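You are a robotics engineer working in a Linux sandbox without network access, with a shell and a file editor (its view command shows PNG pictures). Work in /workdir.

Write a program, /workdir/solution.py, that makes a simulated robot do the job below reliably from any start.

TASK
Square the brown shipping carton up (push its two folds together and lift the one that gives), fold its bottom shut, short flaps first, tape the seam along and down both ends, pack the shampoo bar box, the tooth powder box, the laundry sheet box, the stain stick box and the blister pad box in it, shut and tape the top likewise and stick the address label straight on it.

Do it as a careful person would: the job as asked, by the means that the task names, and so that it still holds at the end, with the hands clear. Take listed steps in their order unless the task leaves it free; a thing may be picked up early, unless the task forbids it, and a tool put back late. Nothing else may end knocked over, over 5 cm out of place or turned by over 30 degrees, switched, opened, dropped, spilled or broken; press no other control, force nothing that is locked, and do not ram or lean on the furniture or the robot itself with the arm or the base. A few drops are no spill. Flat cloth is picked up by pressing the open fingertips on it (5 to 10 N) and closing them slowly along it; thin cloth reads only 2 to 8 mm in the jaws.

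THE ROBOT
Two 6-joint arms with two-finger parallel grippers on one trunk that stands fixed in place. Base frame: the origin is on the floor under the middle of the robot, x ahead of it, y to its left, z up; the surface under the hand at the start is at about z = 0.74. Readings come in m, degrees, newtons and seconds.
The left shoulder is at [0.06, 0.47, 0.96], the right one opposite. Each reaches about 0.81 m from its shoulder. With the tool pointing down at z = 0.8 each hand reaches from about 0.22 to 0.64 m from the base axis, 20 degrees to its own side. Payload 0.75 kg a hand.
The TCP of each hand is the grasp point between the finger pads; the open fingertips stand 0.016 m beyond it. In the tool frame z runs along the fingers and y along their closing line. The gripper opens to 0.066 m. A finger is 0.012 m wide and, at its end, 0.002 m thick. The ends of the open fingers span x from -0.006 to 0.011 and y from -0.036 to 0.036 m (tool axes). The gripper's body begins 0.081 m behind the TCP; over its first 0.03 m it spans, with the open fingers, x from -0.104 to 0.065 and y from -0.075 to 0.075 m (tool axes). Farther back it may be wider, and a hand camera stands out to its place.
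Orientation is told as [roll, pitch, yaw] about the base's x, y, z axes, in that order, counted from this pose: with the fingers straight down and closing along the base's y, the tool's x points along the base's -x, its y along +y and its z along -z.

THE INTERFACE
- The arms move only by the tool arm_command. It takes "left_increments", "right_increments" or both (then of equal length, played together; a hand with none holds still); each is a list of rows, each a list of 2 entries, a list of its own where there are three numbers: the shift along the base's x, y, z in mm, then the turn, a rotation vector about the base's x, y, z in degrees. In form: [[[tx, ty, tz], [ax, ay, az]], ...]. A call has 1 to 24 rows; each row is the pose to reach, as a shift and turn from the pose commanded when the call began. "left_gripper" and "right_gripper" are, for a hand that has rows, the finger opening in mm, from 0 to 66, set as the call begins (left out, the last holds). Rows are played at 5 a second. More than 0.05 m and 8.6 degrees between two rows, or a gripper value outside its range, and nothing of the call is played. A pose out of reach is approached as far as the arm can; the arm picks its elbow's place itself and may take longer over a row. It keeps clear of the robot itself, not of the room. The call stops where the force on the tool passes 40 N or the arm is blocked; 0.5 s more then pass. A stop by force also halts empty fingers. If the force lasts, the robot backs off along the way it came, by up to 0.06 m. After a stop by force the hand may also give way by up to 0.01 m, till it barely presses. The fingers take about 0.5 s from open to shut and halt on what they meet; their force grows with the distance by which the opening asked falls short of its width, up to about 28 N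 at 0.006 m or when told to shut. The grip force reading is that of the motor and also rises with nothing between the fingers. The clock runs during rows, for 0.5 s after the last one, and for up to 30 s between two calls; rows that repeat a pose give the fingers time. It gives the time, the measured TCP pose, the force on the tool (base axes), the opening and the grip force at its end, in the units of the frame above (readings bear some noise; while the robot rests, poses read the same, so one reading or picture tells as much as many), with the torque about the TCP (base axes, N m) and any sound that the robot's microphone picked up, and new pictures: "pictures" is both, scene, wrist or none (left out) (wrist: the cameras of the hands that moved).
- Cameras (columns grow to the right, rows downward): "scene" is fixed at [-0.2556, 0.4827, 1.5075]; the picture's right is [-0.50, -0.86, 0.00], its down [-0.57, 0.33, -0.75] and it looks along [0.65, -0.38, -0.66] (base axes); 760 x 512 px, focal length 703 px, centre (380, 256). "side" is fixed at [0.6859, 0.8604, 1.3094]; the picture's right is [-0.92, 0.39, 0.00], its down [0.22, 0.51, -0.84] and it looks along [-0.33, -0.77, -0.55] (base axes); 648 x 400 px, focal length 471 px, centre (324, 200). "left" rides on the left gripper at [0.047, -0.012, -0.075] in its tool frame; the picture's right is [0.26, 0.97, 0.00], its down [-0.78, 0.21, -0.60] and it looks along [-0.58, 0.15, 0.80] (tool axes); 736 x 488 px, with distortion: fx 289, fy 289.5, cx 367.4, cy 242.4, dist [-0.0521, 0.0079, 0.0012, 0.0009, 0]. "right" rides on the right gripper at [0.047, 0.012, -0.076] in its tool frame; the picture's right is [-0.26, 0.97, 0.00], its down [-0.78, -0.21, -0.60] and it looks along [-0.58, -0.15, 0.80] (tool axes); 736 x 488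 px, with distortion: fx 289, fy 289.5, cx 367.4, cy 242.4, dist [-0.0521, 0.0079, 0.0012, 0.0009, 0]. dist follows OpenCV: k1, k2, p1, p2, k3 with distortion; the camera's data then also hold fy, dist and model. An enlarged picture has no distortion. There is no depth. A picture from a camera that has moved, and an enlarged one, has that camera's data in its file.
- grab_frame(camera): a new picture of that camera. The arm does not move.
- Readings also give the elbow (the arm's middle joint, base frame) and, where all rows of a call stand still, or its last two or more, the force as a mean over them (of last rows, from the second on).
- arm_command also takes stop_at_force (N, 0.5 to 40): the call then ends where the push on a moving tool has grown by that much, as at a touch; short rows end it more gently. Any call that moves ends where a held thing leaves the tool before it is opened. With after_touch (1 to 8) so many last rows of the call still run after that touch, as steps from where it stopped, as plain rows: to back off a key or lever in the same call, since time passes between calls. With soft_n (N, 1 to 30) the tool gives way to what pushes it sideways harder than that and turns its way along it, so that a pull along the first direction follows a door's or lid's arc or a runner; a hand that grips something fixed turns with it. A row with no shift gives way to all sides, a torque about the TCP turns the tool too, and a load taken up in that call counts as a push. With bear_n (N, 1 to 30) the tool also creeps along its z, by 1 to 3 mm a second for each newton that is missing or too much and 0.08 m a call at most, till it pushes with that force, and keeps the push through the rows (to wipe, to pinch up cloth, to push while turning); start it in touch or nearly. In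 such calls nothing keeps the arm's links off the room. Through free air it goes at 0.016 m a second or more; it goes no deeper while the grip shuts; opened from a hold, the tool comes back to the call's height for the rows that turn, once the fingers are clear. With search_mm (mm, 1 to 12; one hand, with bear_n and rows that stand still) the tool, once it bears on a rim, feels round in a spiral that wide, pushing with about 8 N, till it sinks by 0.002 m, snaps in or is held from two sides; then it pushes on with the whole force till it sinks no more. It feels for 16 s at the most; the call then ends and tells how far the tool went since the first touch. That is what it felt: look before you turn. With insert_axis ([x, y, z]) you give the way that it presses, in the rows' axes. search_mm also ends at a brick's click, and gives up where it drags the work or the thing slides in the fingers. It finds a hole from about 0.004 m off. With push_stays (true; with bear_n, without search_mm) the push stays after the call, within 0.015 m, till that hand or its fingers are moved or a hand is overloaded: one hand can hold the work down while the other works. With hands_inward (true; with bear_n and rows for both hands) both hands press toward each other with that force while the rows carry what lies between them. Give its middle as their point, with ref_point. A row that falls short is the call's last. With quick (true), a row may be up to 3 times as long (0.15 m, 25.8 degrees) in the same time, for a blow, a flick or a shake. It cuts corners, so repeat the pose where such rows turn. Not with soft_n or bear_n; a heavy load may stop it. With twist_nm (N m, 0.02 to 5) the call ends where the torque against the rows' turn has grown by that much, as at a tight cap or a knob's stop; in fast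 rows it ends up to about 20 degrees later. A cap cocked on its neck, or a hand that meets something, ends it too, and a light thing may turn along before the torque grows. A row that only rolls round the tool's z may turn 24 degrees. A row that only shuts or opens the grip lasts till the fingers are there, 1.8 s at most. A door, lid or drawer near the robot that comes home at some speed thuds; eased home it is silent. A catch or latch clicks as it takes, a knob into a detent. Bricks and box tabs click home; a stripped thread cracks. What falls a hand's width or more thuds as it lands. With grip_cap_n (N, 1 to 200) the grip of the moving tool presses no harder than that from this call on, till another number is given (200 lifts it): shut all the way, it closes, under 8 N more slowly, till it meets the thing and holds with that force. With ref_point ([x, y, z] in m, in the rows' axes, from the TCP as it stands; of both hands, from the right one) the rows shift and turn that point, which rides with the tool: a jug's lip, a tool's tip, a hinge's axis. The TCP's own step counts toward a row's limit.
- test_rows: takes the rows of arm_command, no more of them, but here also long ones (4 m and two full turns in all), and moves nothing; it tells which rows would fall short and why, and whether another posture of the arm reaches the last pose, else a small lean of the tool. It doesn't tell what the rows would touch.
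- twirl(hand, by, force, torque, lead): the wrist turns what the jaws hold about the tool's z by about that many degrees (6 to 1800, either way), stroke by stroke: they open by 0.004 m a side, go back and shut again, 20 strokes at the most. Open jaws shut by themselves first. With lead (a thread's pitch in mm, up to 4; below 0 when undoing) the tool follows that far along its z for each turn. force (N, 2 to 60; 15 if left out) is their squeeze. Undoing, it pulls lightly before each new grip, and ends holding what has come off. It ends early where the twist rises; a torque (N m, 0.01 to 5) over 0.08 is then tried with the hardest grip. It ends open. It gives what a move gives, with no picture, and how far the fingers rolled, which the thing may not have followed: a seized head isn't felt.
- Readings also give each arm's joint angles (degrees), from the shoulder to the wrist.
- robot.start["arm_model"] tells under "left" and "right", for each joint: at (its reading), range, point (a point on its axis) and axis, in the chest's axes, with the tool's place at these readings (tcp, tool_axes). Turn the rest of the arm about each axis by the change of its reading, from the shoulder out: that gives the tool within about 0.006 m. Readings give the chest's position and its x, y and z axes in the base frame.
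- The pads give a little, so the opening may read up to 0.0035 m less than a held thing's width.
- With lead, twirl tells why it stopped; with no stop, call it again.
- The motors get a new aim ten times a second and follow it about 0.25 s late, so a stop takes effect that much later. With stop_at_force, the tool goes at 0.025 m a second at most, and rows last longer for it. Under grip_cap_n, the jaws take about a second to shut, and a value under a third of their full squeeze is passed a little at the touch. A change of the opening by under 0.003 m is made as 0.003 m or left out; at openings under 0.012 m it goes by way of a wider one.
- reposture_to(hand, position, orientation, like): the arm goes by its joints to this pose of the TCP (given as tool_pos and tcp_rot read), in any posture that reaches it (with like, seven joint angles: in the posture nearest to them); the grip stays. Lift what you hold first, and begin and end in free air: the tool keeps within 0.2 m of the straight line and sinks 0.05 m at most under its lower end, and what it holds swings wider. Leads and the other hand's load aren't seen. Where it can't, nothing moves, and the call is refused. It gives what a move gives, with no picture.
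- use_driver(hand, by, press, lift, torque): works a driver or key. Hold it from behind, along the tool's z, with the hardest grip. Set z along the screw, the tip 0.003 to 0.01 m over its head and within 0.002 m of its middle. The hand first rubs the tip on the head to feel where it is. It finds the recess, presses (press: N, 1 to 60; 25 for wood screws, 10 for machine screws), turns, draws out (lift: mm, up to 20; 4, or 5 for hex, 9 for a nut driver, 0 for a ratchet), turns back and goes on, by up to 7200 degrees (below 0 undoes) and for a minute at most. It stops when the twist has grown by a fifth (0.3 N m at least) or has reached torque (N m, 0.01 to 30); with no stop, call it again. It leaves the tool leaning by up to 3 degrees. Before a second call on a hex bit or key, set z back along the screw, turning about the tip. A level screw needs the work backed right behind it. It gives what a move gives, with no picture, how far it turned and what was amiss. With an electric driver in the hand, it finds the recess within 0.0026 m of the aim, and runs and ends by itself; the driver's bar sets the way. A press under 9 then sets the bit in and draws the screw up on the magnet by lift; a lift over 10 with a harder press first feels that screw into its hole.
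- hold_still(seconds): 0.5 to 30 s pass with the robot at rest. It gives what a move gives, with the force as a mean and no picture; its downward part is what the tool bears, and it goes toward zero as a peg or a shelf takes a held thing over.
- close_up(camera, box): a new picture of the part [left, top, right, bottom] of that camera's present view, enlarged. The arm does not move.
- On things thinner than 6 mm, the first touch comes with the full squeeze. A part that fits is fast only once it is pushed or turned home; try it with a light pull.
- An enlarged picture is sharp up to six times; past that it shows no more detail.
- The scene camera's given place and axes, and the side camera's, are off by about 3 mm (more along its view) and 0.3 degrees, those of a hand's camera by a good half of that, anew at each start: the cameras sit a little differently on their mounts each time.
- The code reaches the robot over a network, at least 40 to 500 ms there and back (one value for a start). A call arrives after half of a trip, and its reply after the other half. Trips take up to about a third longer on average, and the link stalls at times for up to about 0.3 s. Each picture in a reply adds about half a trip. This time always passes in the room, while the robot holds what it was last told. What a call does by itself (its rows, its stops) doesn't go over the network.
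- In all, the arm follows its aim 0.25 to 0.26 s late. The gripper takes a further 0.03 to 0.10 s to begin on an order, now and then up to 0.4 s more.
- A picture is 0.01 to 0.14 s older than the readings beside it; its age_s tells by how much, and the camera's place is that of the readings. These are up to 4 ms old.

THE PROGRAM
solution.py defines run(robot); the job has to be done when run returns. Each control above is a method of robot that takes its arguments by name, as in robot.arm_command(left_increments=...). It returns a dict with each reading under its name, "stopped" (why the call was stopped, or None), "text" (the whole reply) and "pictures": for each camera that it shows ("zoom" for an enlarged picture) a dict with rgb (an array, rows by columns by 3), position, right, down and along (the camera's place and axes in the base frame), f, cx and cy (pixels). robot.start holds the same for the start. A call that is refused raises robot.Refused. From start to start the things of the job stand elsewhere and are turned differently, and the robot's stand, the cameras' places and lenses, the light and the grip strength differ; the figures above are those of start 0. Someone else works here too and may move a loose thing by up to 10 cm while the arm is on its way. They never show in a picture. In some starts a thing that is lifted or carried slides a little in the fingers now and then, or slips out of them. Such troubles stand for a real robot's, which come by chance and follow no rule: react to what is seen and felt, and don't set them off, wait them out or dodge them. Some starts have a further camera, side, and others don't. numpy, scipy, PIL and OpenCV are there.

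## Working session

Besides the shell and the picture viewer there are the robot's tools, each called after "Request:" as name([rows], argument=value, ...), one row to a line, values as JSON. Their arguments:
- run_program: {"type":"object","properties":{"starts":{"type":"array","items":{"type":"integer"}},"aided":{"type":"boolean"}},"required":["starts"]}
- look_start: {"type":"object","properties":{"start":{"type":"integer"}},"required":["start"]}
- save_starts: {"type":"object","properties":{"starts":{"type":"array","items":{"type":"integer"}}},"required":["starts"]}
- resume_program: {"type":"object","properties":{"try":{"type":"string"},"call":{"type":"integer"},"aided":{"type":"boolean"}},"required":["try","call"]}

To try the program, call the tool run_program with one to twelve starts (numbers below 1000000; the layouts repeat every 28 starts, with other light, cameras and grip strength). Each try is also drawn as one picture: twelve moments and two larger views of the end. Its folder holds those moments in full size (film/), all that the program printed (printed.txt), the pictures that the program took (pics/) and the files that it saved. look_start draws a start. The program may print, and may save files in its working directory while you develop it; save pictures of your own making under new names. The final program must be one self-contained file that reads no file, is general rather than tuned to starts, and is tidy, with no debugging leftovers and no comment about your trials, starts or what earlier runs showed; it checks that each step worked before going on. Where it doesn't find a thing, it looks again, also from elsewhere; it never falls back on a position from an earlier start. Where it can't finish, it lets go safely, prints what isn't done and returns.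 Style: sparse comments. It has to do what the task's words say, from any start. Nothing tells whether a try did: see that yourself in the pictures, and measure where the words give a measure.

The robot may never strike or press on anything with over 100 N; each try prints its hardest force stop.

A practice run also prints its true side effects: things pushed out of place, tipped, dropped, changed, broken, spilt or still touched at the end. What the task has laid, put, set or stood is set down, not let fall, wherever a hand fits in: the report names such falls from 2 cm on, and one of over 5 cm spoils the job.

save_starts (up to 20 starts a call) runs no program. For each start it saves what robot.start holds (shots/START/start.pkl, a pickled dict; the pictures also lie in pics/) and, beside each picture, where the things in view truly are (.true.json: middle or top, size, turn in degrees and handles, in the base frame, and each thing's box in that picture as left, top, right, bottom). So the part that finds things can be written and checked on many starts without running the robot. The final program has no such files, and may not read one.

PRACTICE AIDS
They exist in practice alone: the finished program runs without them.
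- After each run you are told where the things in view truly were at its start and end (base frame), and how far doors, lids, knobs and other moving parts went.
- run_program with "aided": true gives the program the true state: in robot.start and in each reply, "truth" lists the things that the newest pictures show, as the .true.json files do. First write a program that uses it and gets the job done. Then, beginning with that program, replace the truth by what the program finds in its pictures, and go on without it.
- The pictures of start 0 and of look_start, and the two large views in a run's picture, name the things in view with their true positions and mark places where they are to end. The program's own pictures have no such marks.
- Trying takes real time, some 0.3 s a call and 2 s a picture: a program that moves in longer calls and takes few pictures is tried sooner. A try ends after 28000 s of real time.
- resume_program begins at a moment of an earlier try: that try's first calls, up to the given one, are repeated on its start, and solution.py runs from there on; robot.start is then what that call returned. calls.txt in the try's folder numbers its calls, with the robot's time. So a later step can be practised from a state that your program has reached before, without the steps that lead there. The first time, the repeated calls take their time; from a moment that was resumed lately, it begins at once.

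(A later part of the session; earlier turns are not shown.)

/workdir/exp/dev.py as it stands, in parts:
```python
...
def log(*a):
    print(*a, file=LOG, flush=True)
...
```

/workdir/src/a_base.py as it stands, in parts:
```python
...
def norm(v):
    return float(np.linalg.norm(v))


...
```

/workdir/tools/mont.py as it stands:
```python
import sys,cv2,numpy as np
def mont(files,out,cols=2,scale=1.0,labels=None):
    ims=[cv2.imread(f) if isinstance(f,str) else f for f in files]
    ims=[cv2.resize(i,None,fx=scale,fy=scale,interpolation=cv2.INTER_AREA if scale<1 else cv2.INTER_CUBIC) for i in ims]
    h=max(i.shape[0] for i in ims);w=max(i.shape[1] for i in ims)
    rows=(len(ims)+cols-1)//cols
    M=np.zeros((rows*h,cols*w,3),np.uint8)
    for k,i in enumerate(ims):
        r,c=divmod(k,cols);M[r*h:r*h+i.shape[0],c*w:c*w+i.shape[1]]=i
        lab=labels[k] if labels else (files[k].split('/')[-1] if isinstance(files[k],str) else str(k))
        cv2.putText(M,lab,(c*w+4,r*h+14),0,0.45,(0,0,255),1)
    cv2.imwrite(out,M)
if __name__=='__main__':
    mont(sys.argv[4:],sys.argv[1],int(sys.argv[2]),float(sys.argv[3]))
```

```bash
cd /workdir; cat src/j_square.py src/k_fold.py src/l_tape.py
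```

```text
class Squaring(Handling):
    def choose_place(self):
        """The work place, where the carton can turn clear of the gun, and where the flat carton should lie for squaring."""
        x, gun = max(0.37, self.edge.p[0] + 0.102), [b.at(self.gun) for b in GUN_HULL]
        y = next((y for y in np.arange(max(x - 0.41, 0) / 2, 0.1, 0.01) if min(b.distance(vec(x, y, GUN_LEVEL)) for b in gun) > 0.168), 0.1)
        self.place = level(x, y, TABLE, -90)
        spots = [level(x, y, TABLE, -90) for y in np.arange(0, 0.16, 0.005)]
        self.berth = next((spot for spot in spots if self.lies_well(spot.moved(-0.012 * Y))), spots[-1])

    def lies_well(self, flat):
        rim = np.vstack([grid([0.2], np.linspace(-HALF, HALF, 9), [0.02]), grid([0.235], (-0.03, 0, 0.03), [0.02])])
        clear = min(b.at(self.gun).distance(flat @ rim).min() for b in GUN_HULL) > 0.008
        return clear and abs(wrap(flat.yaw + 90)) < 9 and abs(flat.p[0] - self.place.p[0]) < 0.035 and -0.03 < flat.p[1] < self.place.p[1] + 0.1

    def make_room(self):
        """Put aside the boxes that are in the carton's way or that the left hand can't take as they lie."""
        self.choose_place()
        for _ in range(12):
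            if self.zones:
                self.find_boxes()
            end = self.flat if self.lies_well(self.flat) else self.berth
            self.zones = [FLAT.at(self.flat.blend(end, s)) for s in (0, 0.25, 0.5, 0.75, 1)]
            self.zones += [Block((-0.22, 0, 0), (0.05, 0.09, 0.1)).at(end), Block((0, 0, 0), (0.33, 0.33, 0.1)).at(self.place)]
            amiss = [name for name, box in self.boxes.items()
                     if min(zone.distance(footprint(box)).min() for zone in self.zones) < 0.004 or not self.handy(name, box)]
            if not self.put_aside(amiss):
                return

    def drag(self, flat, goal):
        """Press a fingertip of each hand on the flat carton and slide it toward the goal."""
        end = flat.blend(goal, 50 / max(50, flat.gap(goal)[1]))
        pressing = lambda arm, p: tip_at(p, hand(heading(p - arm.chain.shoulder), 77), 0.0075)
        spots = grid(np.linspace(-0.175, 0.175, 11), np.linspace(-0.105, 0.105, 7), [0.008])
        ends = np.array([flat @ spots, flat.blend(end, 0.5) @ spots, end @ spots])
        ease = [np.array([min(arm.ease([pressing(arm, p) for p in way]), 20, 500 * (way[:, 0].min() - max(self.edge.p[0] + 0.01, 0.27))) for way in ends.swapaxes(0, 1)])
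                - 30 * np.abs(spots[:, 1]) for arm in self.arms.values()]
        apart = (ends[:, :, None, 1] - ends[:, None, :, 1]).min(0)
        worth = np.minimum(np.minimum.outer(*ease), 200 * (apart - 0.15)) + 10 * apart
        chosen = spots[list(np.unravel_index(worth.argmax(), worth.shape))]
        at = lambda s, up=0.0: [pressing(arm, flat.blend(end, s) @ p + up * Z) for arm, p in zip(self.arms.values(), chosen)]
        self.touch_with((0.0075, 0, 0.016))
        self.swing(*at(0, 0.08), grip=each(0))
        self.move(*at(0, 0.012), speed=0.1)
        self.settle(self.left, self.right, within=0.002)
        self.feel(self.left, self.right, first=0.012, reach=0.027)
        chosen[:, 2] = [arm.tip[2] - TABLE for arm in self.arms.values()]
        pulls = {name: 2 * unit(end @ p - flat @ p) - 5 * Z for name, p in zip(HANDS, chosen)}
        self.move(*at(0), push=pulls)
        self.both([at(s) for s in np.linspace(0, 1, 7)[1:]], speed=0.06)
        self.move(push=each(0))
        self.move(*at(1, 0.06))
        self.flat = end

    def slide_flat(self):
        for _ in range(5):
            if self.lies_well(self.see_flat()):
                return
            self.drag(self.flat, self.berth)
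        raise Trouble("the flat carton can't be slid to the work place")

    def square(self, flat, over=137):
        """Push the folds together, lift the right one, and bend the corners well past square so that they stay open."""
        left, right, e, jaws = self.left, self.right, flat.R[:, 0], 0.022
        self.touch_with((0.0075, 0, 0.016), (0.0025, -jaws / 2, 0.016))
        stop = lambda p, dip=66: tip_at(p, hand(flat.yaw, dip, 180), 0.0075)
        hook = lambda p, dip=76: tip_at(p, hand(flat.yaw + 180, dip, 90), 0.0025, -jaws / 2)
        arc = lambda angle: SHORT * (sincos(angle)[1] * e + sincos(angle)[0] * Z)
        heel, toe = flat @ vec(-(LONG + SHORT) / 2, 0, 0.0041), flat @ vec((LONG + SHORT) / 2, 0, 0.002)
        self.swing(stop(heel - 0.012 * e + 0.09 * Z), hook(toe + 0.006 * e + 0.09 * Z), grip={"left": 60, "right": 1000 * jaws})
        self.move(stop(heel - 0.012 * e + 0.012 * Z), hook(toe + 0.006 * e + 0.018 * Z), speed=0.1)
        self.settle(left, right, within=0.002)
        seen = find_flat(self.look(flat.p, 0.3))
        if seen and norm(seen.p - flat.p) > 0.015:
            raise Trouble("the flat carton has been moved")
        self.feel(left, right, first=0.012, reach=0.03)
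        heel[2], toe[2] = left.tip[2], right.tip[2] + 0.0066
        for rise, force in ((0, 13), (-0.001, 16), (0.001, 16)):
            self.move(stop(heel - 0.012 * e + 0.0015 * Z), hook(toe + 0.006 * e + rise * Z), speed=0.04)
            self.settle(right, within=0.0007)
            self.move(stop(heel + 0.0005 * Z), hook(toe + rise * Z), speed=0.02)
            self.move(push={"left": 7 * e - 2 * Z, "right": -7 * e})
            span = (right.tip - left.tip) @ e
            self.move(right=hook(toe + arc(10) - arc(2)), speed=0.04, push={"left": force * e - 2 * Z, "right": -force * e})
            self.move(right=hook(toe + arc(21) - arc(2)), speed=0.05, push={"left": 8 * e - 2 * Z, "right": -8 * e})
            if 0.007 < span - (right.tip - left.tip) @ e < 0.02:
                break
            self.move(right=hook(toe + 0.002 * Z), speed=0.06, push={"left": 2 * e, "right": -2 * e})
            self.move(push=each(0))
        else:
            raise Trouble("the carton did not open")
        shift = ((left.tip - heel) @ e) * e
        heel, pivot = heel + shift + 0.0007 * Z, toe + shift - arc(2)
        slid = lambda angle: min(0.13, (arc(21) - arc(angle)) @ e) * e
        for angles, force in ((np.linspace(21, 45, 5), 4), (np.linspace(45, 84, 7), 3)):
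            self.move([stop(heel + slid(t), np.interp(t, [50, 84], [66, 58])) for t in angles[1:]],
                      [hook(pivot + slid(t) + arc(t), np.interp(t, [21, 84], [76, 70])) for t in angles[1:]],
                      speed=0.07, push={"left": force * e, "right": -force * unit(pivot + arc(angles[-1]) - heel)})
        angle = np.degrees(np.arccos(np.clip((SHORT + (right.tip - left.tip) @ e - span) / SHORT, -1, 1)))
        self.move(push={"right": -2 * e})
        self.feel(right, first=0.003, reach=0.015)
        pivot = right.tip - arc(angle) - 0.006 * Z
        self.move(right=hook(pivot + arc(angle), 70), speed=0.03)
        self.move(left.goal.moved(0.003 * Z - 0.02 * e), speed=0.04, push={"left": 0})
        self.move(left.goal.moved(-0.22 * left.goal.R[:, 2]))
        bent = lambda t, slack=0.0: hook(pivot + arc(t) * (1 + slack), np.interp(t, [100, over], [70, 62]))
        self.move(right=[bent(t) for t in np.linspace(angle, over, 13)[1:]], speed=0.06)
        self.move(right=[bent(t, (over - t) / 500) for t in np.linspace(over, 95, 7)[1:]], speed=0.06, push={"right": 0})
        self.move(right=[right.goal.moved(0.03 * (Z + e)), right.goal.moved(0.08 * Z + 0.06 * e)])
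        return Carton(Pose(pivot - 0.1 * e, flat.R @ rot(X, 90)), 73)

    def open_carton(self):
        if not self.carton:
            self.slide_flat()
            self.see_carton(self.square(self.flat), skew=15)
        self.flat = None

    def stand(self):
        """Pinch the lying tube by its upper flap, hang it up and set it on its far flaps."""
        arm, tube = self.right, self.carton
        if tube.standing:
            return
        upright = Carton(self.place, tube.corner).resting()
        pinches = [Pose((along, CARD / 2, FLAP - 0.016), rot(Y, lean) @ aim(-Z, -Y)) for along, lean in ((0, 30), (0, 40), (0.015, 45), (0.03, 50))]
        pinch = next((p for p in pinches if arm.ease([upright.flap(BACK, 0) @ p]) > 3), pinches[-1])
        held = lambda carton, bend: carton.flap(BACK, -bend) @ pinch
        start, back = held(tube, 18), 0.05 * tube.pose.R[:, 2]
        arm.point = vec(0, 0, 0)
        self.swing(right=start.moved(back + 0.11 * Z), grip={"right": 55})
        self.move(right=[start.moved(back - 0.016 * Z), start.moved(-0.016 * Z)], speed=0.12)
        self.move(right=start, grip={"right": 0}, speed=0.03, rest=3)
        self.carton = upright
        leg = upright.hinge(FRONT, -1) @ (FLAP * Z)
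        tilted = lambda angle, bend: held(upright, bend).turned(upright.pose.R[:, 0], angle, leg)
        arch = [(start.blend(tilted(22, 16).moved(0.015 * Z), s), np.sin(np.pi * s)) for s in np.linspace(0.02, 1, 16)]
        paths = [[pose.moved(0.05 * bulge ** 0.5 * Z).turned(Z, -twist * bulge) for pose, bulge in arch] for twist in (0, 7, 14, 21)]
        path = max(paths, key=lambda path: min(arm.ease(path), 10))
        self.move(right=[start.moved(0.02 * Z)] + path, speed=0.12, turn=25)
        self.move(right=[tilted(22, 16), tilted(11, 8), tilted(0, 0).moved(-0.001 * Z)], speed=0.06)
        self.move(grip={"right": 40}, rest=2)
        self.move(right=arm.goal.moved(0.04 * Z - 0.05 * Y))
        self.see_carton(upright, skew=8)
def on_short_flaps(carton, angle, out=0.0, up=0.0):
    """Each hand's lower pad against a short flap."""
    return [tip_at(carton.flap(k, angle) @ vec(0, CARD + out, 0.062) + up * Z, hand(heading(-carton.hinge(k).R[:, 1]), 62, 90), y=-0.016)
            for k in (LEFT, RIGHT)]


def across_corners(carton, roll, jaws, up=(0, 0), along=0.085):
    """Each hand's jaws round one end of a long flap, the lower finger lying on the short flap."""
    return [carton.hinge(k) @ tip_at(vec(-along, -0.05, h - 0.004), hand(0, 30, roll + flip), y=side * jaws / 2)
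            for k, flip, side, h in zip((BACK, FRONT), (180, 0), (1, -1), np.zeros(2) + up)]


def on_long_flaps(carton, angle, out=0.0, up=0.0):
    return [tip_at(carton.flap(k, angle) @ vec(-0.012, CARD + out + 0.005 * sincos(angle)[1], 0.066) + up * Z, hand(carton.yaw + turn, 47, 180))
            for k, turn in ((BACK, -8), (FRONT, 168))]


def astride_seam(carton, along, up=0.0):
    return tip_at(carton.pose @ vec(along, 0, TOP + up), hand(carton.yaw, 47, 180), -0.0025)


class Folding(Squaring):
    def fold_short(self):
        tube = self.carton
        at = lambda angle, **where: on_short_flaps(tube.but(corner=np.interp(angle, [15, 60], [tube.corner, 88])), angle, **where)
        self.touch_with((0.0025, 0, 0.016))
        self.swing(*at(0, out=0.016, up=0.06), grip=each(32))
        self.move(*at(0, out=0.016), speed=0.08)
        self.both([at(angle) for angle in (0, 15, 30, 45, 60)], speed=0.04)
        self.both([at(angle) for angle in (80, 100, 112)], speed=0.06, rest=3)
        self.both([at(90), at(60), at(60, up=0.09)], speed=0.1)
        self.see_carton(tube.but(corner=88, upper=SHORT_IN), flaps=(4, 12, 4, 12))
        if self.carton.upper[[LEFT, RIGHT]].min() < 30:
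            raise Trouble("a short flap stands up")

    def break_long(self):
        """Hold the short flaps down and bend the long flaps in over their edges."""
        carton = self.carton
        at = partial(across_corners, carton)
        self.touch_with((0.0025, 0.033, 0.016), (0.0025, -0.033, 0.016))
        self.swing(*at(10, 0.066, 0.1), grip=each(66))
        self.settle(self.left, self.right, within=0.002)
        self.both([at(10, 0.066, 0.04), at(10, 0.066, 0.01)], speed=0.08)
        self.move(*at(22, 0.066, -0.004), push=each(-14 * Z), speed=0.03)
        up = vec(self.left.tip[2], self.right.tip[2]) - carton.pose.p[2] - HALF_SHORT
        for rolls in ((22, 35, 50), (60, 72), (84, 96)):
            self.both([at(roll, 0.066, up) for roll in rolls], turn=25)
        for jaws in (56, 46):
            self.both([at(96, jaws / 1000, up)], grip=each(jaws), rest=4)
        self.both([at(80, 0.066, up + 0.004)], grip=each(66), push=each(0))
        self.both([at(70, 0.066, up + 0.008, 0.1), at(70, 0.066, up + 0.02, 0.14), at(70, 0.066, 0.06, 0.175)], speed=0.08)
        self.see_carton(carton.but(upper=LONG_IN), flaps=(15, 8, 15, 8))
        if self.carton.upper[[FRONT, BACK]].min() < 20:
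            raise Trouble("a long flap is caught behind the short ones")

    def shut_long(self):
        """Push the long flaps down. The left hand stays on the seam."""
        carton = self.carton
        at = partial(on_long_flaps, carton)
        self.touch_with((0.0025, 0, 0.016))
        self.swing(*at(32, out=0.018, up=0.05), grip=each(0))
        self.move(*at(32, out=0.018), speed=0.1)
        self.both([at(angle) for angle in (32, 45, 60, 78, 93)], speed=0.05)
        self.left.point = vec(-0.0025, 0, 0.016)
        self.move([astride_seam(carton, *key) for key in ((-0.04, 0.006), (-0.08, 0.006), (-0.08, 0))], grip={"left": 50}, speed=0.05)
        self.move(push={"left": -20 * Z})
        self.move(right=self.right.goal.moved(0.08 * Z + 0.04 * carton.pose.R[:, 0]))
        if self.left.tip[2] > carton.pose.p[2] + TOP + 0.01:
            raise Trouble("the long flaps don't go down")
        self.carton = carton.but(corner=90, upper=SHUT)
        self.swing(right=self.facing(self.right, carton.pose.p + (-0.06, -0.28, 0.21), carton.pose.p), grip={"right": 66}, rest=1)
        self.glance()

    def hold_seam(self):
        self.left.point = vec(-0.0025, 0, 0.016)
        self.swing(astride_seam(self.carton, -0.08, 0.05), grip={"left": 56})
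        self.move(astride_seam(self.carton, -0.08), speed=0.06)
        self.move(push={"left": -20 * Z})

    def leave_seam(self):
        self.move(push={"left": 0})
        self.move(self.left.goal.moved(0.08 * Z))
ROLLER = vec(0.1415, -0.0505, 0)
PINCH = vec(-0.072, -0.019, -0.002)
NOSE = vec(0.153, -0.05, -0.029)
TIPS = vec(0, 0, 0.014)


def gun_at(roller, azimuth, pitch):
    """The gun upright, its roller at that place, drawn toward the azimuth with its handle raised by the pitch."""
    way = toward(azimuth)
    side = np.cross(Z, way)
    R = rot(side, 90 - pitch) @ np.column_stack([-Z, -way, side])
    return Pose(roller - R @ ROLLER, R)


def gun_grasp(dip, pinch=PINCH):
    R = aim(toward(0, dip), Y)
    return Pose(pinch - R @ TIPS, R)


# Lifted, the gun turns about the fingertips till it hangs nearly in line with the fingers.
HANGING = gun_grasp(6).inv()


def find_held_gun(views, tool, guess):
    """The gun's pose in the hand."""
    def held(x):
        return guess.turned(Y, x[0], TIPS) @ Pose(x[1:4] / 1000).turned(Z, x[4], PINCH).turned(X, x[5], PINCH)

    def fitted(swing):
        start = vec(swing, 0, 0, 0, 0, 0)
        fit = Fit(views, lambda x: [b.at(tool @ held(start + x)) for b in GUN], vec(12, 8, 3, 4, 5, 3), GUN_COLOURS, 25, 0.01)
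        fit.held = held(start + fit.x)
        return fit

    fit = best_of(map(fitted, (0, -15, 15, -30, 30)), 0.45, 20)
    return fit and fit.held


class Taping(Folding):
    def gun_lift(self, gun):
        """The hand's way from the handle up. The gun tips on its nose and turns in the jaws till it lies as it is held."""
        pinch, hang = self.grip.inv() @ TIPS, np.degrees(np.arctan2(-self.grip.R[0, 0], self.grip.R[2, 0]))

        def tipped(s, dip, drag):
            lying = gun.moved(-drag * min(2 * s, 1) * gun.R[:, 0])
            return lying.turned(gun.R[:, 1], 66 * s, lying @ NOSE) @ gun_grasp(dip + s * (hang - dip), pinch)

        paths = [[tipped(s, dip, drag) for s in np.linspace(0, 1, 9)] for drag in (0, 0.04, 0.08, 0.12) for dip in (68, 76, 84, 92, 60, 52)]
        path = max(paths, key=lambda path: min(self.right.ease(path), 8))
        return path + [self.right.drawn_in(path[-1].moved(0.08 * Z - 0.03 * gun.R[:, 0]))]

    def take_gun(self):
        arm, self.grip = self.right, HANGING
        self.see_gun()
        gun, (grasp, *lift, high) = self.gun, self.gun_lift(self.gun)
        arm.point = vec(0, 0, 0)
        self.swing(right=grasp.moved(0.08 * Z), grip={"right": 60})
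        self.move(right=grasp.moved(0.045 * Z), rest=1)
        self.settle(arm)
        if share_of([self.picture("right")], GUN[0].at(gun), RED, PINK, ORANGE) < 0.4:
            raise Trouble("the tape gun has been moved")
        self.move(right=grasp, speed=0.05)
        self.move(grip={"right": 0}, rest=3)
        if not 0.012 < arm.width < 0.03:
            raise Trouble("the jaws missed the gun's handle")
        if not self.gun_place or gun.gap(self.gun_place)[0] > 0.04 and not self.gun_fell:
            self.gun_place = gun
        arm.load, arm.point, arm.cargo = [(-1.8 * Z, vec(0, 0, 0))], self.grip @ ROLLER, "gun"
        self.move(right=lift, speed=0.08)
        arm.load = [(-3.4 * Z, self.grip @ vec(0.02, 0, 0))]
        self.move(right=high, speed=0.1)

    def see_grip(self):
        """Look how the gun sits in the jaws."""
        arm = self.right
        self.move(right=arm.goal, rest=1)
        self.grip = find_held_gun(self.look(arm.pose @ self.grip.p, 0.2, ["right"]), arm.pose, self.grip) or self.grip

    def carry_gun(self, pose):
        """Turn the gun about its middle on the way, so that it sweeps little room."""
        middle = Pose(self.grip.p)
        start, end = self.right.goal @ middle, pose @ middle
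        self.move(right=[start.blend(end, s).moved(0.04 * np.sin(np.pi * s) * Z) @ middle.inv() for s in np.linspace(0, 1, 13)[1:]])

    def put_gun(self):
        arm = self.right
        self.carry_gun(self.gun_lift(self.gun_place)[-1])
        self.see_grip()
        grasp, *lift, _ = self.gun_lift(self.gun_place)
        self.move(right=lift[-1].moved(0.015 * Z), speed=0.1)
        self.settle(arm, within=0.002)
        arm.load = [(-1.8 * Z, vec(0, 0, 0))]
        self.move(right=lift[-1].moved(-0.001 * Z), speed=0.03)
        self.move(right=[pose.moved(-0.001 * Z) for pose in lift[::-1]], speed=0.08)
        arm.load = []
        self.move(right=grasp.moved(0.001 * Z), speed=0.04)
        self.move(grip={"right": 60}, rest=2)
        self.gun, self.gun_fell, arm.cargo = self.gun_place, False, None
        self.move(right=grasp.moved(0.08 * Z))

    def unwind(self, spots):
        """Take the roller to one spot after the other till tape is heard to come off the roll."""
        before = self.rips
        for pose in spots:
            self.move(right=pose, speed=0.04)
            if self.rips > before:
                return True
        return False

    def draw_tape(self, taped):
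        """Lay a strip from the middle of the seam to its right end and down the wall. Tape lies there already as far as `taped`."""
        arm, carton = self.right, self.carton
        way, side, top = carton.pose.R[:, 0], carton.pose.R[:, 1], carton.pose @ (TOP * Z)
        pressed = lambda nod: self.grip @ Pose((0, 0, 0)).turned(Z, nod, PINCH)

        def at(along, across, up, pitch=30, nod=5.0):
            return gun_at(top + along * way + across * side + up * Z, carton.yaw, pitch) @ pressed(nod).inv()

        feeder = [FEEDER.at(self.label)]
        steep = next((pitch for pitch in range(14, 24, 2) if arm.room(at(0.14, 0, -0.065, pitch, -2), 0.02, feeder)[0] > 0.008), 24)
        wall = lambda out, across, up: at(LONG / 2 + out, across, up, steep, -2)
        self.carry_gun(at(0.08, 0, 0.1))
        self.see_grip()
        self.move(right=[at(0.02, 0, 0.08), at(-0.01, 0, 0.04)])
        self.settle(arm, within=0.002)
        arm.point, before, silent = pressed(5) @ ROLLER, self.rips, 0
        self.move(right=at(-0.01, 0, 0.012), speed=0.04, push={"right": -5 * Z})
        for u in np.arange(-0.01, 0.115, 0.02):
            if u < taped or u < 0 and self.rips > before:
                self.move(right=at(u, 0, 0.012), speed=0.04)
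            else:
                silent += not self.unwind([at(u, 0, 0.012), at(u + 0.003, 0, 0.008), at(u - 0.005, 0.012, 0.008), at(u, -0.012, 0.006)])
        self.move(right=at(0.112, 0, 0.04), push={"right": 0}, speed=0.06)
        self.move(right=[at(0.16, 0, 0.035), wall(0.04, 0, -0.012), wall(0.018, 0, -0.012)], speed=0.07)
        arm.point, before = pressed(-2) @ ROLLER, self.rips
        self.move(push={"right": -6.5 * way})
        if self.rips == before:
            silent += not self.unwind([wall(0.016, 0, h) for h in (-0.012, -0.006, 0, 0.006)] + [wall(0.012, 0, -0.012), wall(0.012, 0, -0.024)])
        first = (arm.goal @ arm.point - top)[2]
        for h in (first - 0.02, first - 0.04):
            silent += not self.unwind([wall(0.016, 0, h), wall(0.014, 0, h - 0.007), wall(0.012, 0.008, h + 0.01), wall(0.012, -0.008, h)])
        self.move(right=arm.goal.moved(0.02 * way), push={"right": 0}, speed=0.04)
        self.move(right=at(0.19, 0, 0.05, 30, -2), speed=0.08)
        return silent

    def tape_half(self, taped):
        if self.carton.upper.min() < 75:
            self.shut_long()
        if not self.left.push.any():
            self.hold_seam()
        self.take_gun()
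        self.draw_tape(taped)
        self.leave_seam()
        self.put_gun()
        if self.see_carton(flaps=(8, 2, 8, 2)).upper.min() < 75:
            raise Trouble("the tape doesn't hold the flaps down")
```

```bash
cd /workdir; cat src/m_turn.py src/n_pack.py src/o_job.py
```

```text
def round_corners(pose, corner, dip, out=0.0, up=0.0):
    """Each hand's jaws astride one of two opposite upright edges."""
    way = pose.R @ unit(np.sign(corner))
    return [tip_at(pose @ (side * corner) + side * (out - 0.011) * way + (HALF_LONG - 0.018 + up) * Z,
                   aim(toward(-50 * side, dip), -side * np.cross(Z, way))) for side in (1, -1)]


class Turning(Taping):
    def shove(self, turn=0.0):
        """Bring the carton to the work place, caught by two opposite edges, and turn it half round if `turn` is -180."""
        goal = self.place.yaw + turn
        for _ in range(6):
            start = self.carton.pose
            todo, shift = wrap(goal - start.yaw + 100) - 100, (self.place.p - start.p) * (1, 1, 0)
            if abs(todo) < 7 and norm(shift) < 0.025:
                self.carton = self.carton.but(pose=start.turned(Z, -turn), upper=np.roll(self.carton.upper, 2 * bool(turn)))
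                return
            todo += np.clip(todo / 2, -5, 5)
            corners = grid((-1, 1), (-1, 1), [0]) * (LONG / 2 + CARD, SHORT / 2 + CARD, 0)
            bearings = np.array([heading(start.R @ c) for c in corners])
            turns = np.clip(bearings + todo, 35, 150) - bearings
            k = np.argmin(np.abs(turns - todo) + 1e3 * (np.abs(bearings - 95) > 62) + 0.01 * np.abs(bearings - 90))
            pose = lambda s: start.turned(Z, s * turns[k]).moved(s * shift)
            reached = lambda dip: all(arm.ease(way) > 3 for arm, way in zip(self.arms.values(), zip(*[round_corners(pose(s), corners[k], dip, 0.012, 0.04) for s in (0, 1)])))
            dip = next(filter(reached, (77, 73, 69, 65)), 61)
            at = lambda s, **where: round_corners(pose(s), corners[k], dip, **where)
            self.touch_with((0.0025, 0, 0.016))
            self.swing(*at(0, out=0.012, up=0.05), grip=each(56))
            self.both([at(0, out=0.012), at(0)], speed=0.06)
            self.carton = self.carton.but(pose=pose(0.5))
            self.both([at(s) for s in np.linspace(0, 1, 9)[1:]], speed=0.08)
            self.both([at(1, out=0.012), at(1, out=0.012, up=0.05)], speed=0.1)
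            self.see_carton(self.carton.but(pose=pose(0.95)))
        raise Trouble("the carton can't be turned")

    def roll_over(self, end, result, spot, dip):
        """Squeeze the carton's ends between the fingertips and roll it on by a quarter turn. They grip only when nearly square to the card."""
        carton, start = self.carton, self.carton.pose

        def at(pose, out=0.0, up=0.0):
            return [(pose @ tip_at(vec(side * (LONG / 2 + CARD + out), 0.049, spot), hand(90 + 90 * side, dip, 180))).moved(up * Z) for side in (-1, 1)]

        aloft = lambda s: carton.but(pose=start.blend(end, s)).resting().pose.moved(0.022 * Z)
        squeeze = lambda pose, force: {"left": force * pose.R[:, 0], "right": -force * pose.R[:, 0]}
        self.touch_with((0.0025, 0, 0.016))
        self.swing(*at(start, 0.025, 0.03), grip=each(42))
        self.move(*at(start, 0.015))
        self.settle(self.left, self.right)
        self.move(*at(start), speed=0.03)
        self.move(push=squeeze(start, 8))
        self.carton = result
        self.both([at(aloft(0))], speed=0.04)
        self.both([at(aloft(s)) for s in np.linspace(0, 1, 10)[1:]], speed=0.08, turn=30, push=squeeze(end, 8))
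        self.both([at(end)], speed=0.03)
        self.move(push=each(0))
        self.both([at(end, 0.018), at(end, 0.025, 0.03)], speed=0.08)
        self.see_carton()

    def lay_over(self):
        if self.carton.standing:
            lying = self.carton.but(pose=self.place.moved(-0.03 * X).turned(-Y, 90)).resting()
            self.roll_over(lying.pose, lying, 0.028, 6)

    def set_upright(self):
        if not self.carton.standing:
            self.place = level(max(0.38, self.edge.p[0] + 0.07), max(0.02, self.place.p[1]), TABLE, -90)
            upright = Carton(self.place, lower=SHUT).resting()
            self.roll_over(upright.pose.turned(-Y, 180), upright, -0.058, -11)
LABEL_SPOT = level(0, -0.04, TOP, 180)


def stowed(carton, box, grip, end, roll):
    """Where the hand sets a box down in the carton: in a corner, leaning by `roll`, or across the others."""
    pose = Pose((0, 0, 0), rot(X, roll) if end else rot(Z, 22))
    body = pose @ grip @ BODY
    low, high = body.min(0), body.max(0)
    along = np.clip(end * (0.105 - box.size[0] / 2 - 0.005 * (end > 0)), -0.108 - low[0], 0.108 - high[0])
    floor = -0.045 if end else -0.01
    return carton.pose @ pose.moved((along, -(low[1] + high[1]) / 2, floor - Block(pose, box.size).corners()[:, 2].min())) @ grip


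def by_label(turn, dip, back=0.0, up=0.0):
    """The hand at the label's near end, in the label's frame."""
    return tip_at(vec(-0.039 - back, 0, up), rot(Y, dip) @ turn)


class Packing(Turning):
    def stow(self, box, grip, end, roll):
        arm = self.left

        def entry():
            inside, (way, side, _) = stowed(self.carton, box, grip, end, roll), self.carton.pose.R.T
            mouth = inside.moved((0.865 - inside.p[2]) * Z - 0.003 * np.sign(roll) * side)
            overs = [mouth.moved(0.115 * Z).turned(side, -lean).moved(-0.0012 * lean * way * (end > 0)) for lean in range(0, 25, 4)]
            return inside, mouth, next((p for p in overs if arm.chain.solve(p)[1] > 12), overs[-1])

        self.move(arm.drawn_in(arm.goal.moved((0.97 - arm.goal.p[2]) * Z)))
        self.swing(entry()[2])
        self.settle(arm, within=0.002)
        self.glance()
        inside, mouth, over = entry()
        self.move([over, mouth], speed=0.1)
        self.move(inside.moved(0.04 * Z), speed=0.06)
        self.set_down(arm, inside, min(jaws_for(box), box.size[1] + 0.013))
        self.move([inside.moved(0.04 * Z), mouth, over], speed=0.12)

    def is_packed(self, name):
        """Whether the box shows inside the carton."""
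        middle = self.carton.pose.p
        self.swing(self.facing(self.left, middle + (0, 0.02, 0.23), middle), grip={"left": 66}, rest=1)
        floor = self.carton.pose @ grid(np.arange(-0.115, 0.116, 0.003), np.arange(-0.08, 0.081, 0.003), [-0.01])
        return np.sum(self.picture("left").kinds_at(floor) == BOXES[name][0]) > 15

    def pack(self, name):
        self.zones = [Block((0, 0, 0), (0.33, 0.33, 0.1)).at(self.place)]
        for _ in range(5):
            if name in self.find_boxes():
                break
            way = self.handy(name, self.boxes[name])
            if way:
                self.pick(self.left, name, *way)
                self.stow(*way, *STOWAGE[name][2:])
                break
            if not self.put_aside([name]):
                raise Trouble(f"the {name} box can't be taken")
        if not self.is_packed(name):
            raise Trouble(f"the {name} box is not in the carton")
        del self.boxes[name]

    def take_label(self, spot):
        """Pinch the label's free end and peel it off."""
        arm, best = self.right, None
        self.see_label()
        way, blocks = self.label.R[:, 0], [b.at(self.gun) for b in GUN_HULL] + [self.carton.hull()]
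        for yaw, roll, dip in grid(range(-40, 41, 10), (90, -90), (20, 28, 36, 44)):
            turn = rot(Z, yaw) @ hand(0, 0, roll)
            grasp = self.label @ by_label(turn, dip)
            poses = [grasp, grasp.moved(-0.035 * way), grasp.moved(0.1 * Z - 0.035 * way), spot @ by_label(turn, 25, 0.07), spot @ by_label(turn, 20, 0, 0.1)]
            worth = min(arm.ease(poses), 15, *(1000 * arm.room(p, 0.03, blocks)[0] for p in poses[:2])) - 0.1 * abs(yaw) - 0.3 * dip
            if not best or worth > best[0]:
                best = worth, turn, grasp
        _, self.label_turn, grasp = best
        arm.point = vec(0.0025, 0, 0.016)
        self.swing(right=grasp.moved(0.1 * Z - 0.035 * way), grip={"right": 30})
        self.move(right=grasp.moved(-0.035 * way))
        self.settle(arm, tries=2)
        self.move(right=grasp, speed=0.04)
        self.move(grip={"right": 0}, rest=4)
        arm.cargo = "label"
        self.move(right=[grasp.moved(0.015 * Z - 0.01 * way), grasp.moved(0.05 * Z - 0.03 * way)], speed=0.035)
        self.move(right=grasp.moved(0.12 * Z - 0.03 * way), speed=0.06)

    def stick_label(self):
        """Lay the label beside the tape, far end first, and dab it down."""
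        spot = self.carton.pose @ LABEL_SPOT
        if not self.right.cargo:
            self.take_label(spot)
        at = lambda back, up, dip: spot @ by_label(self.label_turn, dip, back, up)
        dab = lambda u, up=0.0: spot @ tip_at(vec(-u, 0, up), hand(180, 47, 180), -0.0025)
        self.left.point = vec(-0.0025, 0, 0.016)
        self.swing(dab(-0.1, 0.07), at(-0.018, 0.1, 20), grip={"left": 50}, speed=0.12)
        self.settle(self.right)
        self.move(right=[at(-0.018, 0.052, 20), at(-0.012, 0.04, 21), at(-0.005, 0.025, 23), at(0, 0.008, 25)], speed=0.03)
        self.move([dab(-0.045, 0.03), dab(-0.045)], speed=0.06)
        self.move(push={"left": -5 * Z})
        self.right.empty()
        self.move(right=at(0, 0.013, 25), grip={"right": 12}, rest=2)
        self.move(right=at(0.025, 0.013, 25), speed=0.02)
        self.move(right=[at(0.07, 0.03, 25), at(0.1, 0.12, 40)], speed=0.06)
        for u, jaws in ((-0.015, 50), (0.015, 50), (0.045, 50), (0.045, 0), (0.015, 0), (-0.015, 0), (-0.045, 0)):
            self.move(self.left.goal.moved(0.015 * Z), push={"left": 0})
            self.move(dab(u, 0.015), grip={"left": jaws})
            self.move(dab(u), push={"left": -6 * Z}, speed=0.04)
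        self.move(self.left.goal.moved(0.08 * Z), push={"left": 0})
        self.see_carton()
        if share_of(self.look(spot.p), LABEL.at(self.carton.pose @ LABEL_SPOT), WHITE, BARE) < 0.5:
            raise Trouble("the label is not on the carton")
class Job(Packing):
    def __init__(self, robot):
        super().__init__(robot)
        self.gun_place, self.gun_fell, self.grip, self.label_turn = None, False, HANGING, None

    def steps(self):
        def closing(side):
            return [(f"fold the {side}'s short flaps", self.fold_short), (f"bend the {side}'s long flaps in", self.break_long),
                    (f"shut the {side}", self.shut_long), (f"tape the {side}'s first half", partial(self.tape_half, -1)),
                    ("turn the carton", partial(self.shove, -180)), (f"tape the {side}'s second half", partial(self.tape_half, 0.02))]

        return [("learn the arms", self.learn_arms), ("find the things", self.survey), ("make room", self.make_room),
                ("square the carton up", self.open_carton), ("stand it on end", self.stand), *closing("bottom"),
                ("lay the carton over", self.lay_over), ("set it upright", self.set_upright),
                *[(f"pack the {name} box", partial(self.pack, name)) for name in STOWAGE], *closing("top"), ("stick the label on", self.stick_label)]

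    def open_free_hands(self, jaws):
        free = [name for name, arm in self.arms.items() if not arm.cargo]
        if free:
            self.move(grip=dict.fromkeys(free, jaws), rest=2, may_stop=True, grip_cap_n=200)

    def back_off(self):
        """Take the hands away from whatever they touch."""
        for arm in self.arms.values():
            if arm.cargo not in (None, "label") and arm.width < 0.012:
                self.gun_fell |= arm.cargo == "gun"
                arm.empty()
        self.move(push=each(0), may_stop=True)
        self.open_free_hands(50)
        ways = []
        for arm in self.arms.values():
            back = arm.goal.moved((0.01 * Z - 0.03 * arm.goal.R[:, 2]) * (arm.goal.p[2] < 1.02))
            rise = max(np.clip(back.p[2] + 0.1, 0.98, 1.1) - back.p[2], 0)
            ways.append([back, arm.drawn_in(back.moved(rise * Z))])
        self.move(*ways, speed=0.08, may_stop=True)

    def unload(self):
        """Put back what the hands hold."""
        for arm in self.arms.values():
            if arm.cargo == "gun":
                self.put_gun()
            if arm.cargo in self.boxes:
                self.put_down(arm, self.boxes[arm.cargo])

    def recover(self, before):
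        """Free the hands and see how things stand. The carton may still be as it was before the step."""
        self.back_off()
        self.unload()
        if self.carton:
            try:
                self.see_carton(skew=15 if self.flat else 5, flaps=15, others=[before] if before else [])
            except Trouble:
                self.carton = None if self.flat else self.carton
                raise

    def attempt(self, step):
        """Gives None once the step has worked, else what went wrong last."""
        before = self.carton
        for k in range(5):
            try:
                if k:
                    self.recover(before)
                step()
                return None
            except (Trouble, self.robot.Refused) as trouble:
                why = str(trouble)
        with suppress(Trouble, self.robot.Refused):
            self.back_off()
            self.unload()
        return why

    def work(self):
        steps = self.steps()
        for k, (_, step) in enumerate(steps):
            why = self.attempt(step)
            if why:
                print(f"Gave up: {why}. Not done:", "; ".join(what for what, _ in steps[k:]))
                return


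def run(robot):
    Job(robot).work()
```

```bash
cd /workdir; cat tools/st.sh; sed -n '/^\[203\]/,/^\[241\]/p' runs/064_start38/log.txt | cut -c1-260 | sed -e 's/ q=\[[^]]*\]//g' | head -48
```

```text
#!/bin/bash
# st.sh RUN START STEP [width] [sed]: the log of a step
cd /workdir; awk -v k=$3 '/^====/{on=($3==k)} on' runs/$(printf %03d $1)_start$2/log.txt | sed -e 's/stopped in row \([0-9]* (.\).*measured one/STOP \1/' -e 's/ r=\[[^]]*\]//g' -e 's/ q=\[[^]]*\]//g' -e 's/  */ /g' -e "${5:-s/# f=[^ ]* c=[0-9]* C=[^/]*[^ ]*//}" | cut -c1-${4:-200}
```

```bash
cd /workdir; grep -n '' runs/064_start49/log.txt | sed -n '/==== \[201\]/,/==== \[217\]/p' | cut -d: -f2- | cut -c1-280 | head -30; echo; grep -n '' runs/064_start37/log.txt | sed -n '/==== \[224\]/,/==== \[236\]/p' | cut -d: -f2- | cut -c1-280 | head -30;  echo; grep -n '' runs/064_start41/log.txt | sed -n '/==== \[298\]/,/==== \[313\]/p' | cut -d: -f2- | cut -c1-280 | head -30
```

```text
==== [201] 10 tape the bottom's second half t=319 rt=1249
[203] hold_seam:2  | l [399 112 997] d=[1.0 -0.2 2.4] r=[-0.4 -0.2 0.2] F=[-5 4 0] w=55.6 q=[32 13 96 49 53 98] # f=90/90/90/90 c=90 C=[489 18 876]/89/90
[204] hold_seam:3  | l [398 111 946] d=[0.5 -0.8 1.2] r=[-0.3 -0.1 0.3] F=[1 0 3] w=55.6 q=[32 16 101 55 47 90] # f=90/90/90/90 c=90 C=[489 18 876]/89/90
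[205] hold_seam:4  | l [399 108 951] d=[1.2 -3.6 5.8] r=[-1.0 -0.1 0.7] F=[-1 -2 20] w=55.5 q=[33 16 102 54 47 90] # f=90/90/90/90 c=90 C=[487 18 876]/89/90
[206] see_gun:1  | r [419 -198 989] d=[-1.8 -0.4 -0.1] r=[0.1 -0.2 -0.2] F=[-5 -6 -2] w=65.7 q=[41 16 83 -10 77 14] # f=90/90/90/90 c=90 C=[487 18 876]/89/90
  see find_gun [506, -176, 769]/6 err [0.5, -2.5, 0.0]/-0.3  0.6s
[210] take_gun:5  | r [432 -203 860] d=[0.3 1.9 0.1] r=[-0.0 -0.0 0.1] F=[3 2 2] w=59.7 q=[41 20 107 -22 38 49] # f=90/90/90/90 c=90 C=[487 18 876]/89/90
[211] take_gun:6  | r [432 -204 826] d=[0.3 1.2 1.0] r=[0.2 -0.4 -0.3] F=[2 2 4] w=59.7 q=[41 24 108 -26 33 54] # f=90/90/90/90 c=90 C=[487 18 876]/89/90
[212] take_gun:7  | r [431 -207 823] d=[-1.2 -1.4 -2.1] r=[-0.2 0.6 -0.0] F=[-2 -1 2] w=59.7 q=[41 24 108 -25 33 52] # f=90/90/90/90 c=90 C=[487 18 876]/89/90
  share take_gun 0.82
[214] take_gun:10  | r [433 -206 780] d=[0.7 -0.3 -0.0] r=[0.1 0.0 -0.2] F=[2 1 3] w=59.7 q=[41 30 109 -31 27 59] # f=90/90/90/90 c=90 C=[487 18 876]/89/90
[215] take_gun:11  | r [432 -206 779] d=[0.2 -0.8 -0.9] r=[-0.0 0.2 0.1] F=[0 1 7] w=21.7 q=[41 30 109 -31 27 59] # f=90/90/90/90 c=90 C=[487 18 876]/89/90
[216] take_gun:17  | r [587 -191 965] d=[-3.6 -1.0 -4.8] r=[-0.2 0.5 0.1] F=[-16 -9 -8] w=21.7 q=[30 42 46 -9 77 24] # f=90/90/90/90 c=90 C=[487 18 876]/89/90 held=[-32 18 84]/26/0 roller=[226 348 -141]
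[217] take_gun:19 stopped in row 5 (right hand): the force on the tool passed its limit at 40 N (the readings are from after the stop); the commanded pose is now the measured one | r [567 -188 982] d=[-0.0 -0.0 -0.0] r=[0.0 0.0 0.0] F=[5 3 0] w=21.7 q=[31 42 42 -8 85 24] # f=90/9
!!!! [217] tape the bottom's second half: the arms were stopped: stopped in row 5 (right hand): the force on the tool passed its limit at 40 N (the readings are from after the stop); the commanded pose is now the measured one
==== [217] 10 recover t=349 rt=1347

==== [224] 8 tape the bottom's first half t=334 rt=1145
[225] see_gun:1  | r [471 -278 989] d=[-0.2 0.2 -0.3] r=[0.6 -0.5 0.0] F=[-6 -2 0] w=66.0 q=[18 3 107 25 40 96] # f=90/90/90/90 c=90 C=[319 -3 876]/-87/90
  see find_gun [572, -255, 769]/8 err [0.9, -0.6, 0.0]/-1.1  0.7s
[229] take_gun:5  | r [500 -283 861] d=[1.5 0.4 0.6] r=[-0.0 -0.1 -0.2] F=[-6 -4 1] w=60.1 q=[25 21 104 -8 34 30] # f=90/90/90/90 c=90 C=[319 -3 876]/-87/90
[230] take_gun:6  | r [498 -282 826] d=[0.5 1.4 0.6] r=[0.1 0.3 -0.2] F=[2 0 4] w=60.1 q=[25 25 106 -10 29 32] # f=90/90/90/90 c=90 C=[319 -3 876]/-87/90
[231] take_gun:7  | r [498 -285 824] d=[0.1 -1.0 -1.3] r=[0.2 -0.3 -0.1] F=[8 4 -4] w=60.1 q=[24 25 106 -10 27 33] # f=90/90/90/90 c=90 C=[319 -3 876]/-87/90
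  share take_gun 0.85
[233] take_gun:10  | r [498 -285 779] d=[0.1 -0.8 -1.4] r=[0.2 0.1 -0.1] F=[-1 0 2] w=60.1 q=[24 31 107 -14 22 36] # f=90/90/90/90 c=90 C=[319 -3 876]/-87/90
[234] take_gun:11  | r [499 -285 779] d=[1.4 -1.2 -1.3] r=[0.0 -0.3 0.2] F=[0 0 6] w=22.0 q=[24 31 107 -15 21 37] # f=90/90/90/90 c=90 C=[319 -3 876]/-87/90
[235] take_gun:17  | r [615 -270 966] d=[-1.2 -0.5 -4.1] r=[-0.4 0.6 -0.4] F=[-11 -4 -6] w=21.8 q=[20 39 52 0 72 17] # f=90/90/90/90 c=90 C=[319 -3 876]/-87/90 held=[-10 17 88]/6/-0 roller=[309 291 -176]
[236] take_gun:19 stopped in row 5 (right hand): the force on the tool passed its limit at 40 N (the readings are from after the stop); the commanded pose is now the measured one | r [597 -271 983] d=[-0.0 -0.0 -0.0] r=[0.0 0.0 0.0] F=[3 1 -1] w=21.8 q=[21 38 49 0 79 17] # f=89/9
!!!! [236] tape the bottom's first half: the arms were stopped: stopped in row 5 (right hand): the force on the tool passed its limit at 40 N (the readings are from after the stop); the commanded pose is now the measured one
==== [236] 8 recover t=357 rt=1229

==== [298] 10 tape the bottom's second half t=450 rt=1537
[300] hold_seam:2  | l [359 89 995] d=[-0.5 0.8 0.3] r=[-0.8 0.3 -0.1] F=[-5 5 0] w=55.6 q=[41 8 103 43 43 106] # f=90/90/90/90 c=91 C=[461 8 876]/95/90
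[301] hold_seam:3  | l [359 90 945] d=[-0.4 1.6 0.5] r=[-0.7 -0.0 0.1] F=[1 0 3] w=55.6 q=[41 12 109 51 37 96] # f=90/90/90/90 c=91 C=[461 8 876]/95/90
[302] hold_seam:4  | l [361 86 951] d=[1.4 -2.1 6.4] r=[-1.7 0.1 0.5] F=[4 -4 21] w=55.6 q=[41 12 109 51 37 96] # f=90/90/90/90 c=91 C=[459 8 876]/95/90
[303] see_gun:1  | r [352 -560 984] d=[-2.1 -0.6 -4.6] r=[0.0 0.9 -0.3] F=[-1 0 2] w=65.6 q=[-22 -10 117 7 69 -25] # f=90/90/90/90 c=91 C=[459 8 876]/95/90
  see find_gun [441, -545, 769]/10 err [-0.0, -2.2, 0.0]/-0.8  0.6s
[307] take_gun:5  | r [366 -577 856] d=[-1.8 1.1 -3.6] r=[0.1 0.9 -0.3] F=[1 0 4] w=59.7 q=[-27 0 137 26 28 -59] # f=90/90/90/90 c=91 C=[459 8 876]/95/90
[308] take_gun:6  | r [366 -578 822] d=[-2.2 0.6 -3.5] r=[0.0 0.5 -0.1] F=[2 -1 4] w=59.7 q=[-27 6 139 36 21 -70] # f=90/90/90/90 c=91 C=[459 8 876]/95/90
[309] take_gun:7  | r [369 -579 826] d=[0.8 -0.6 0.7] r=[0.1 0.0 0.1] F=[1 1 -4] w=59.7 q=[-28 6 138 36 21 -70] # f=90/90/90/90 c=91 C=[459 8 876]/95/90
  share take_gun 0.93
[311] take_gun:10  | r [368 -578 779] d=[-0.4 0.1 -1.2] r=[0.1 0.1 -0.1] F=[1 0 3] w=59.7 q=[-28 15 140 59 14 -95] # f=90/90/90/90 c=91 C=[459 8 876]/95/90
[312] take_gun:11  | r [367 -579 778] d=[-0.9 -0.4 -1.9] r=[0.0 0.0 0.2] F=[-1 -1 5] w=21.6 q=[-28 15 140 60 14 -96] # f=90/90/90/90 c=91 C=[459 8 876]/95/90
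[313] take_gun:17 stopped in row 5 (right hand): the held thing left the tool; the commanded pose is now the measured one | r [387 -576 846] d=[-0.0 -0.0 -0.0] r=[0.0 0.0 0.0] F=[1 0 0] w=0.0 q=[-25 4 134 25 26 -56] # f=90/90/90/90 c=91 C=[459 8 876]/95/90 held=[-33 20 95]/69/2 r
!!!! [313] tape the bottom's second half: the arms were stopped: stopped in row 5 (right hand): the held thing left the tool; the commanded pose is now the measured one
==== [313] 10 recover t=473 rt=1597
```

```bash
cd /workdir; ls runs/064_start49 runs/064_start49/film; sed -n 215,220p runs/064_start49/calls.txt | cut -c1-400; ls runs/064_start49/pics | tail -30 | tr '\n' ' '
```

```text
runs/064_start49:
calls.txt
cases.pkl
film
film.png
log.txt
pics
printed.txt
solution.py
states.pkl

runs/064_start49/film:
00_0s.png
01_18s.png
02_43s.png
03_64s.png
04_88s.png
05_112s.png
06_133s.png
07_166s.png
08_209s.png
09_262s.png
10_326s.png
11_376s.png
215 342.8 s arm_command
216 347.1 s arm_command
217 348.7 s arm_command
218 348.9 s grab_frame
219 349.2 s grab_frame
220 350.2 s arm_command
234_left.json 234_left.png 235_right.json 235_right.png 242_zoom.json 242_zoom.png 243_zoom.json 243_zoom.png 244_right.json 244_right.png 248_right.json 248_right.png 254_scene.json 254_scene.png 255_side.json 255_side.png 261_zoom.json 261_zoom.png 262_zoom.json 262_zoom.png 263_right.json 263_right.png 273_zoom.json 273_zoom.png 274_zoom.json 274_zoom.png 275_left.json 275_left.png 276_right.json 276_right.png 
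```

```bash
cd /workdir; python tools/mont.py view/m.png 2 1 runs/064_start49/pics/254_scene.png runs/064_start49/pics/255_side.png
```

```text
(no output)
```

View /workdir/view/m.png

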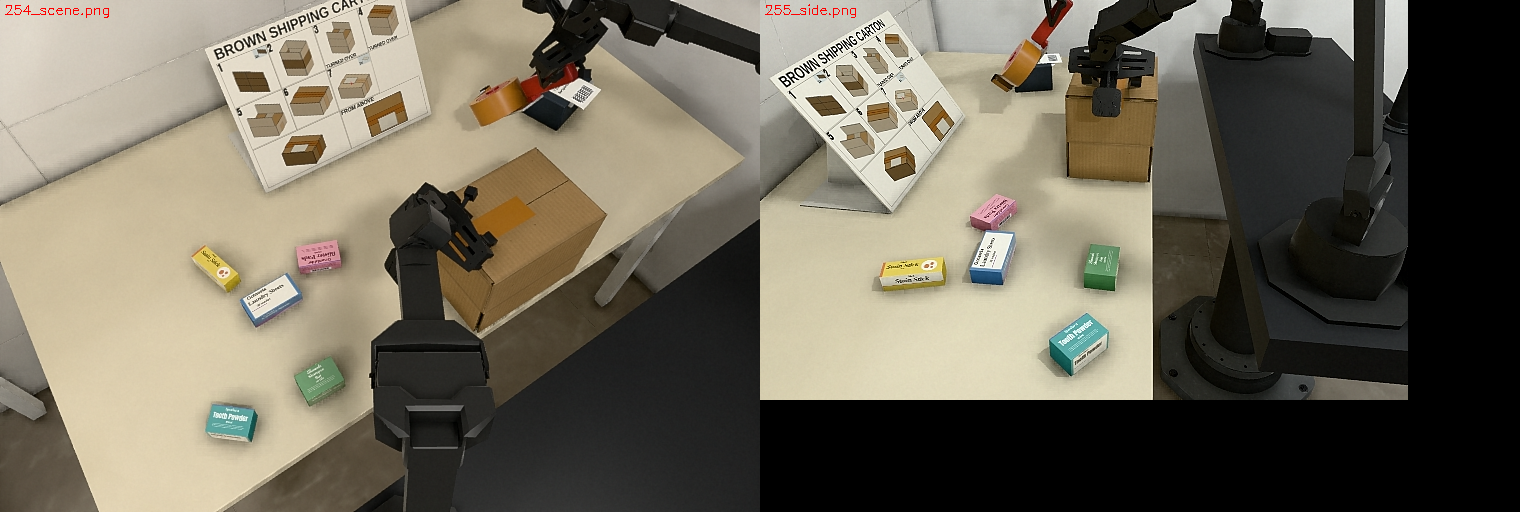

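```bash
cd /workdir; cat > tools/fq.py <<'E'
import re,glob,numpy as np,collections
rows=[]
for f in glob.glob('runs/06[0-9]_start*/log.txt')+glob.glob('runs/05[0-9]_start*/log.txt'):
    for l in open(f):
        m=re.match(r'\[(\d+)\] (\S+) (.*?)\|',l)
        if not m: continue
        for h in re.finditer(r'\| ([lr]) \[([^\]]*)\] d=\[[^\]]*\] r=\[[^\]]*\] F=\[([^\]]*)\] w=\S+ q=\[([^\]]*)\]',l):
            F=np.array(h.group(3).replace(',',' ').split(),float);q=np.array(h.group(4).replace(',',' ').split(),float)
            rows.append((m.group(2),q[2],np.linalg.norm(F),'force on' in m.group(3),f,m.group(1),q))
b=collections.defaultdict(list)
for r in rows: b[int(r[1]//5)*5].append(r)
for k in sorted(b):
    F=np.array([r[2] for r in b[k]]); print(k,len(F),np.percentile(F,[50,90,100]).round(),sum(r[3] for r in b[k]), collections.Counter(r[0].split(':')[0] for r in b[k]).most_common(4) if k<60 else '')
for r in rows:
    if r[3] and r[1]<75: print(r[0],r[4],r[5],r[6])
E
python tools/fq.py
```

```text
20 1 [15. 15. 15.] 0 [('pick', 1)]
25 1 [7. 7. 7.] 0 [('pick', 1)]
30 11 [13. 16. 19.] 0 [('back_off', 10), ('square', 1)]
35 42 [11. 18. 22.] 0 [('back_off', 20), ('pick', 7), ('put_gun', 5), ('stand', 4)]
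40 42 [13. 19. 20.] 2 [('back_off', 16), ('shove', 6), ('put_gun', 5), ('take_gun', 3)]
45 64 [13. 19. 21.] 1 [('pick', 26), ('back_off', 11), ('shove', 8), ('pull_in', 5)]
50 79 [13. 17. 21.] 0 [('shove', 17), ('pick', 14), ('stand', 10), ('put_gun', 9)]
55 110 [11. 17. 19.] 0 [('pick', 28), ('stand', 16), ('put_gun', 13), ('shove', 10)]
60 151 [10. 14. 16.] 0 
65 181 [10. 13. 17.] 0 
70 156 [ 9. 12. 15.] 0 
75 223 [ 8. 13. 30.] 4 
80 291 [ 9. 12. 18.] 1 
85 383 [ 9. 12. 21.] 3 
90 231 [ 8. 12. 38.] 3 
95 420 [ 8. 12. 29.] 2 
100 676 [ 7. 12. 26.] 0 
105 556 [ 7. 12. 28.] 0 
110 578 [ 7. 12. 24.] 6 
115 345 [ 8. 13. 33.] 0 
120 218 [ 7. 14. 27.] 0 
125 166 [ 5. 13. 18.] 0 
130 167 [ 6. 12. 22.] 0 
135 205 [ 6. 13. 18.] 0 
140 68 [ 6.  9. 10.] 0 
145 35 [5. 7. 8.] 0 
150 34 [4. 6. 7.] 0 
155 20 [3. 5. 6.] 0 
160 4 [5. 6. 6.] 0 
take_gun:19 runs/064_start37/log.txt 236 [21. 38. 49.  0. 79. 17.]
take_gun:19 runs/064_start38/log.txt 219 [34. 43. 42. -9. 84. 19.]
take_gun:19 runs/064_start49/log.txt 217 [31. 42. 42. -8. 85. 24.]
```

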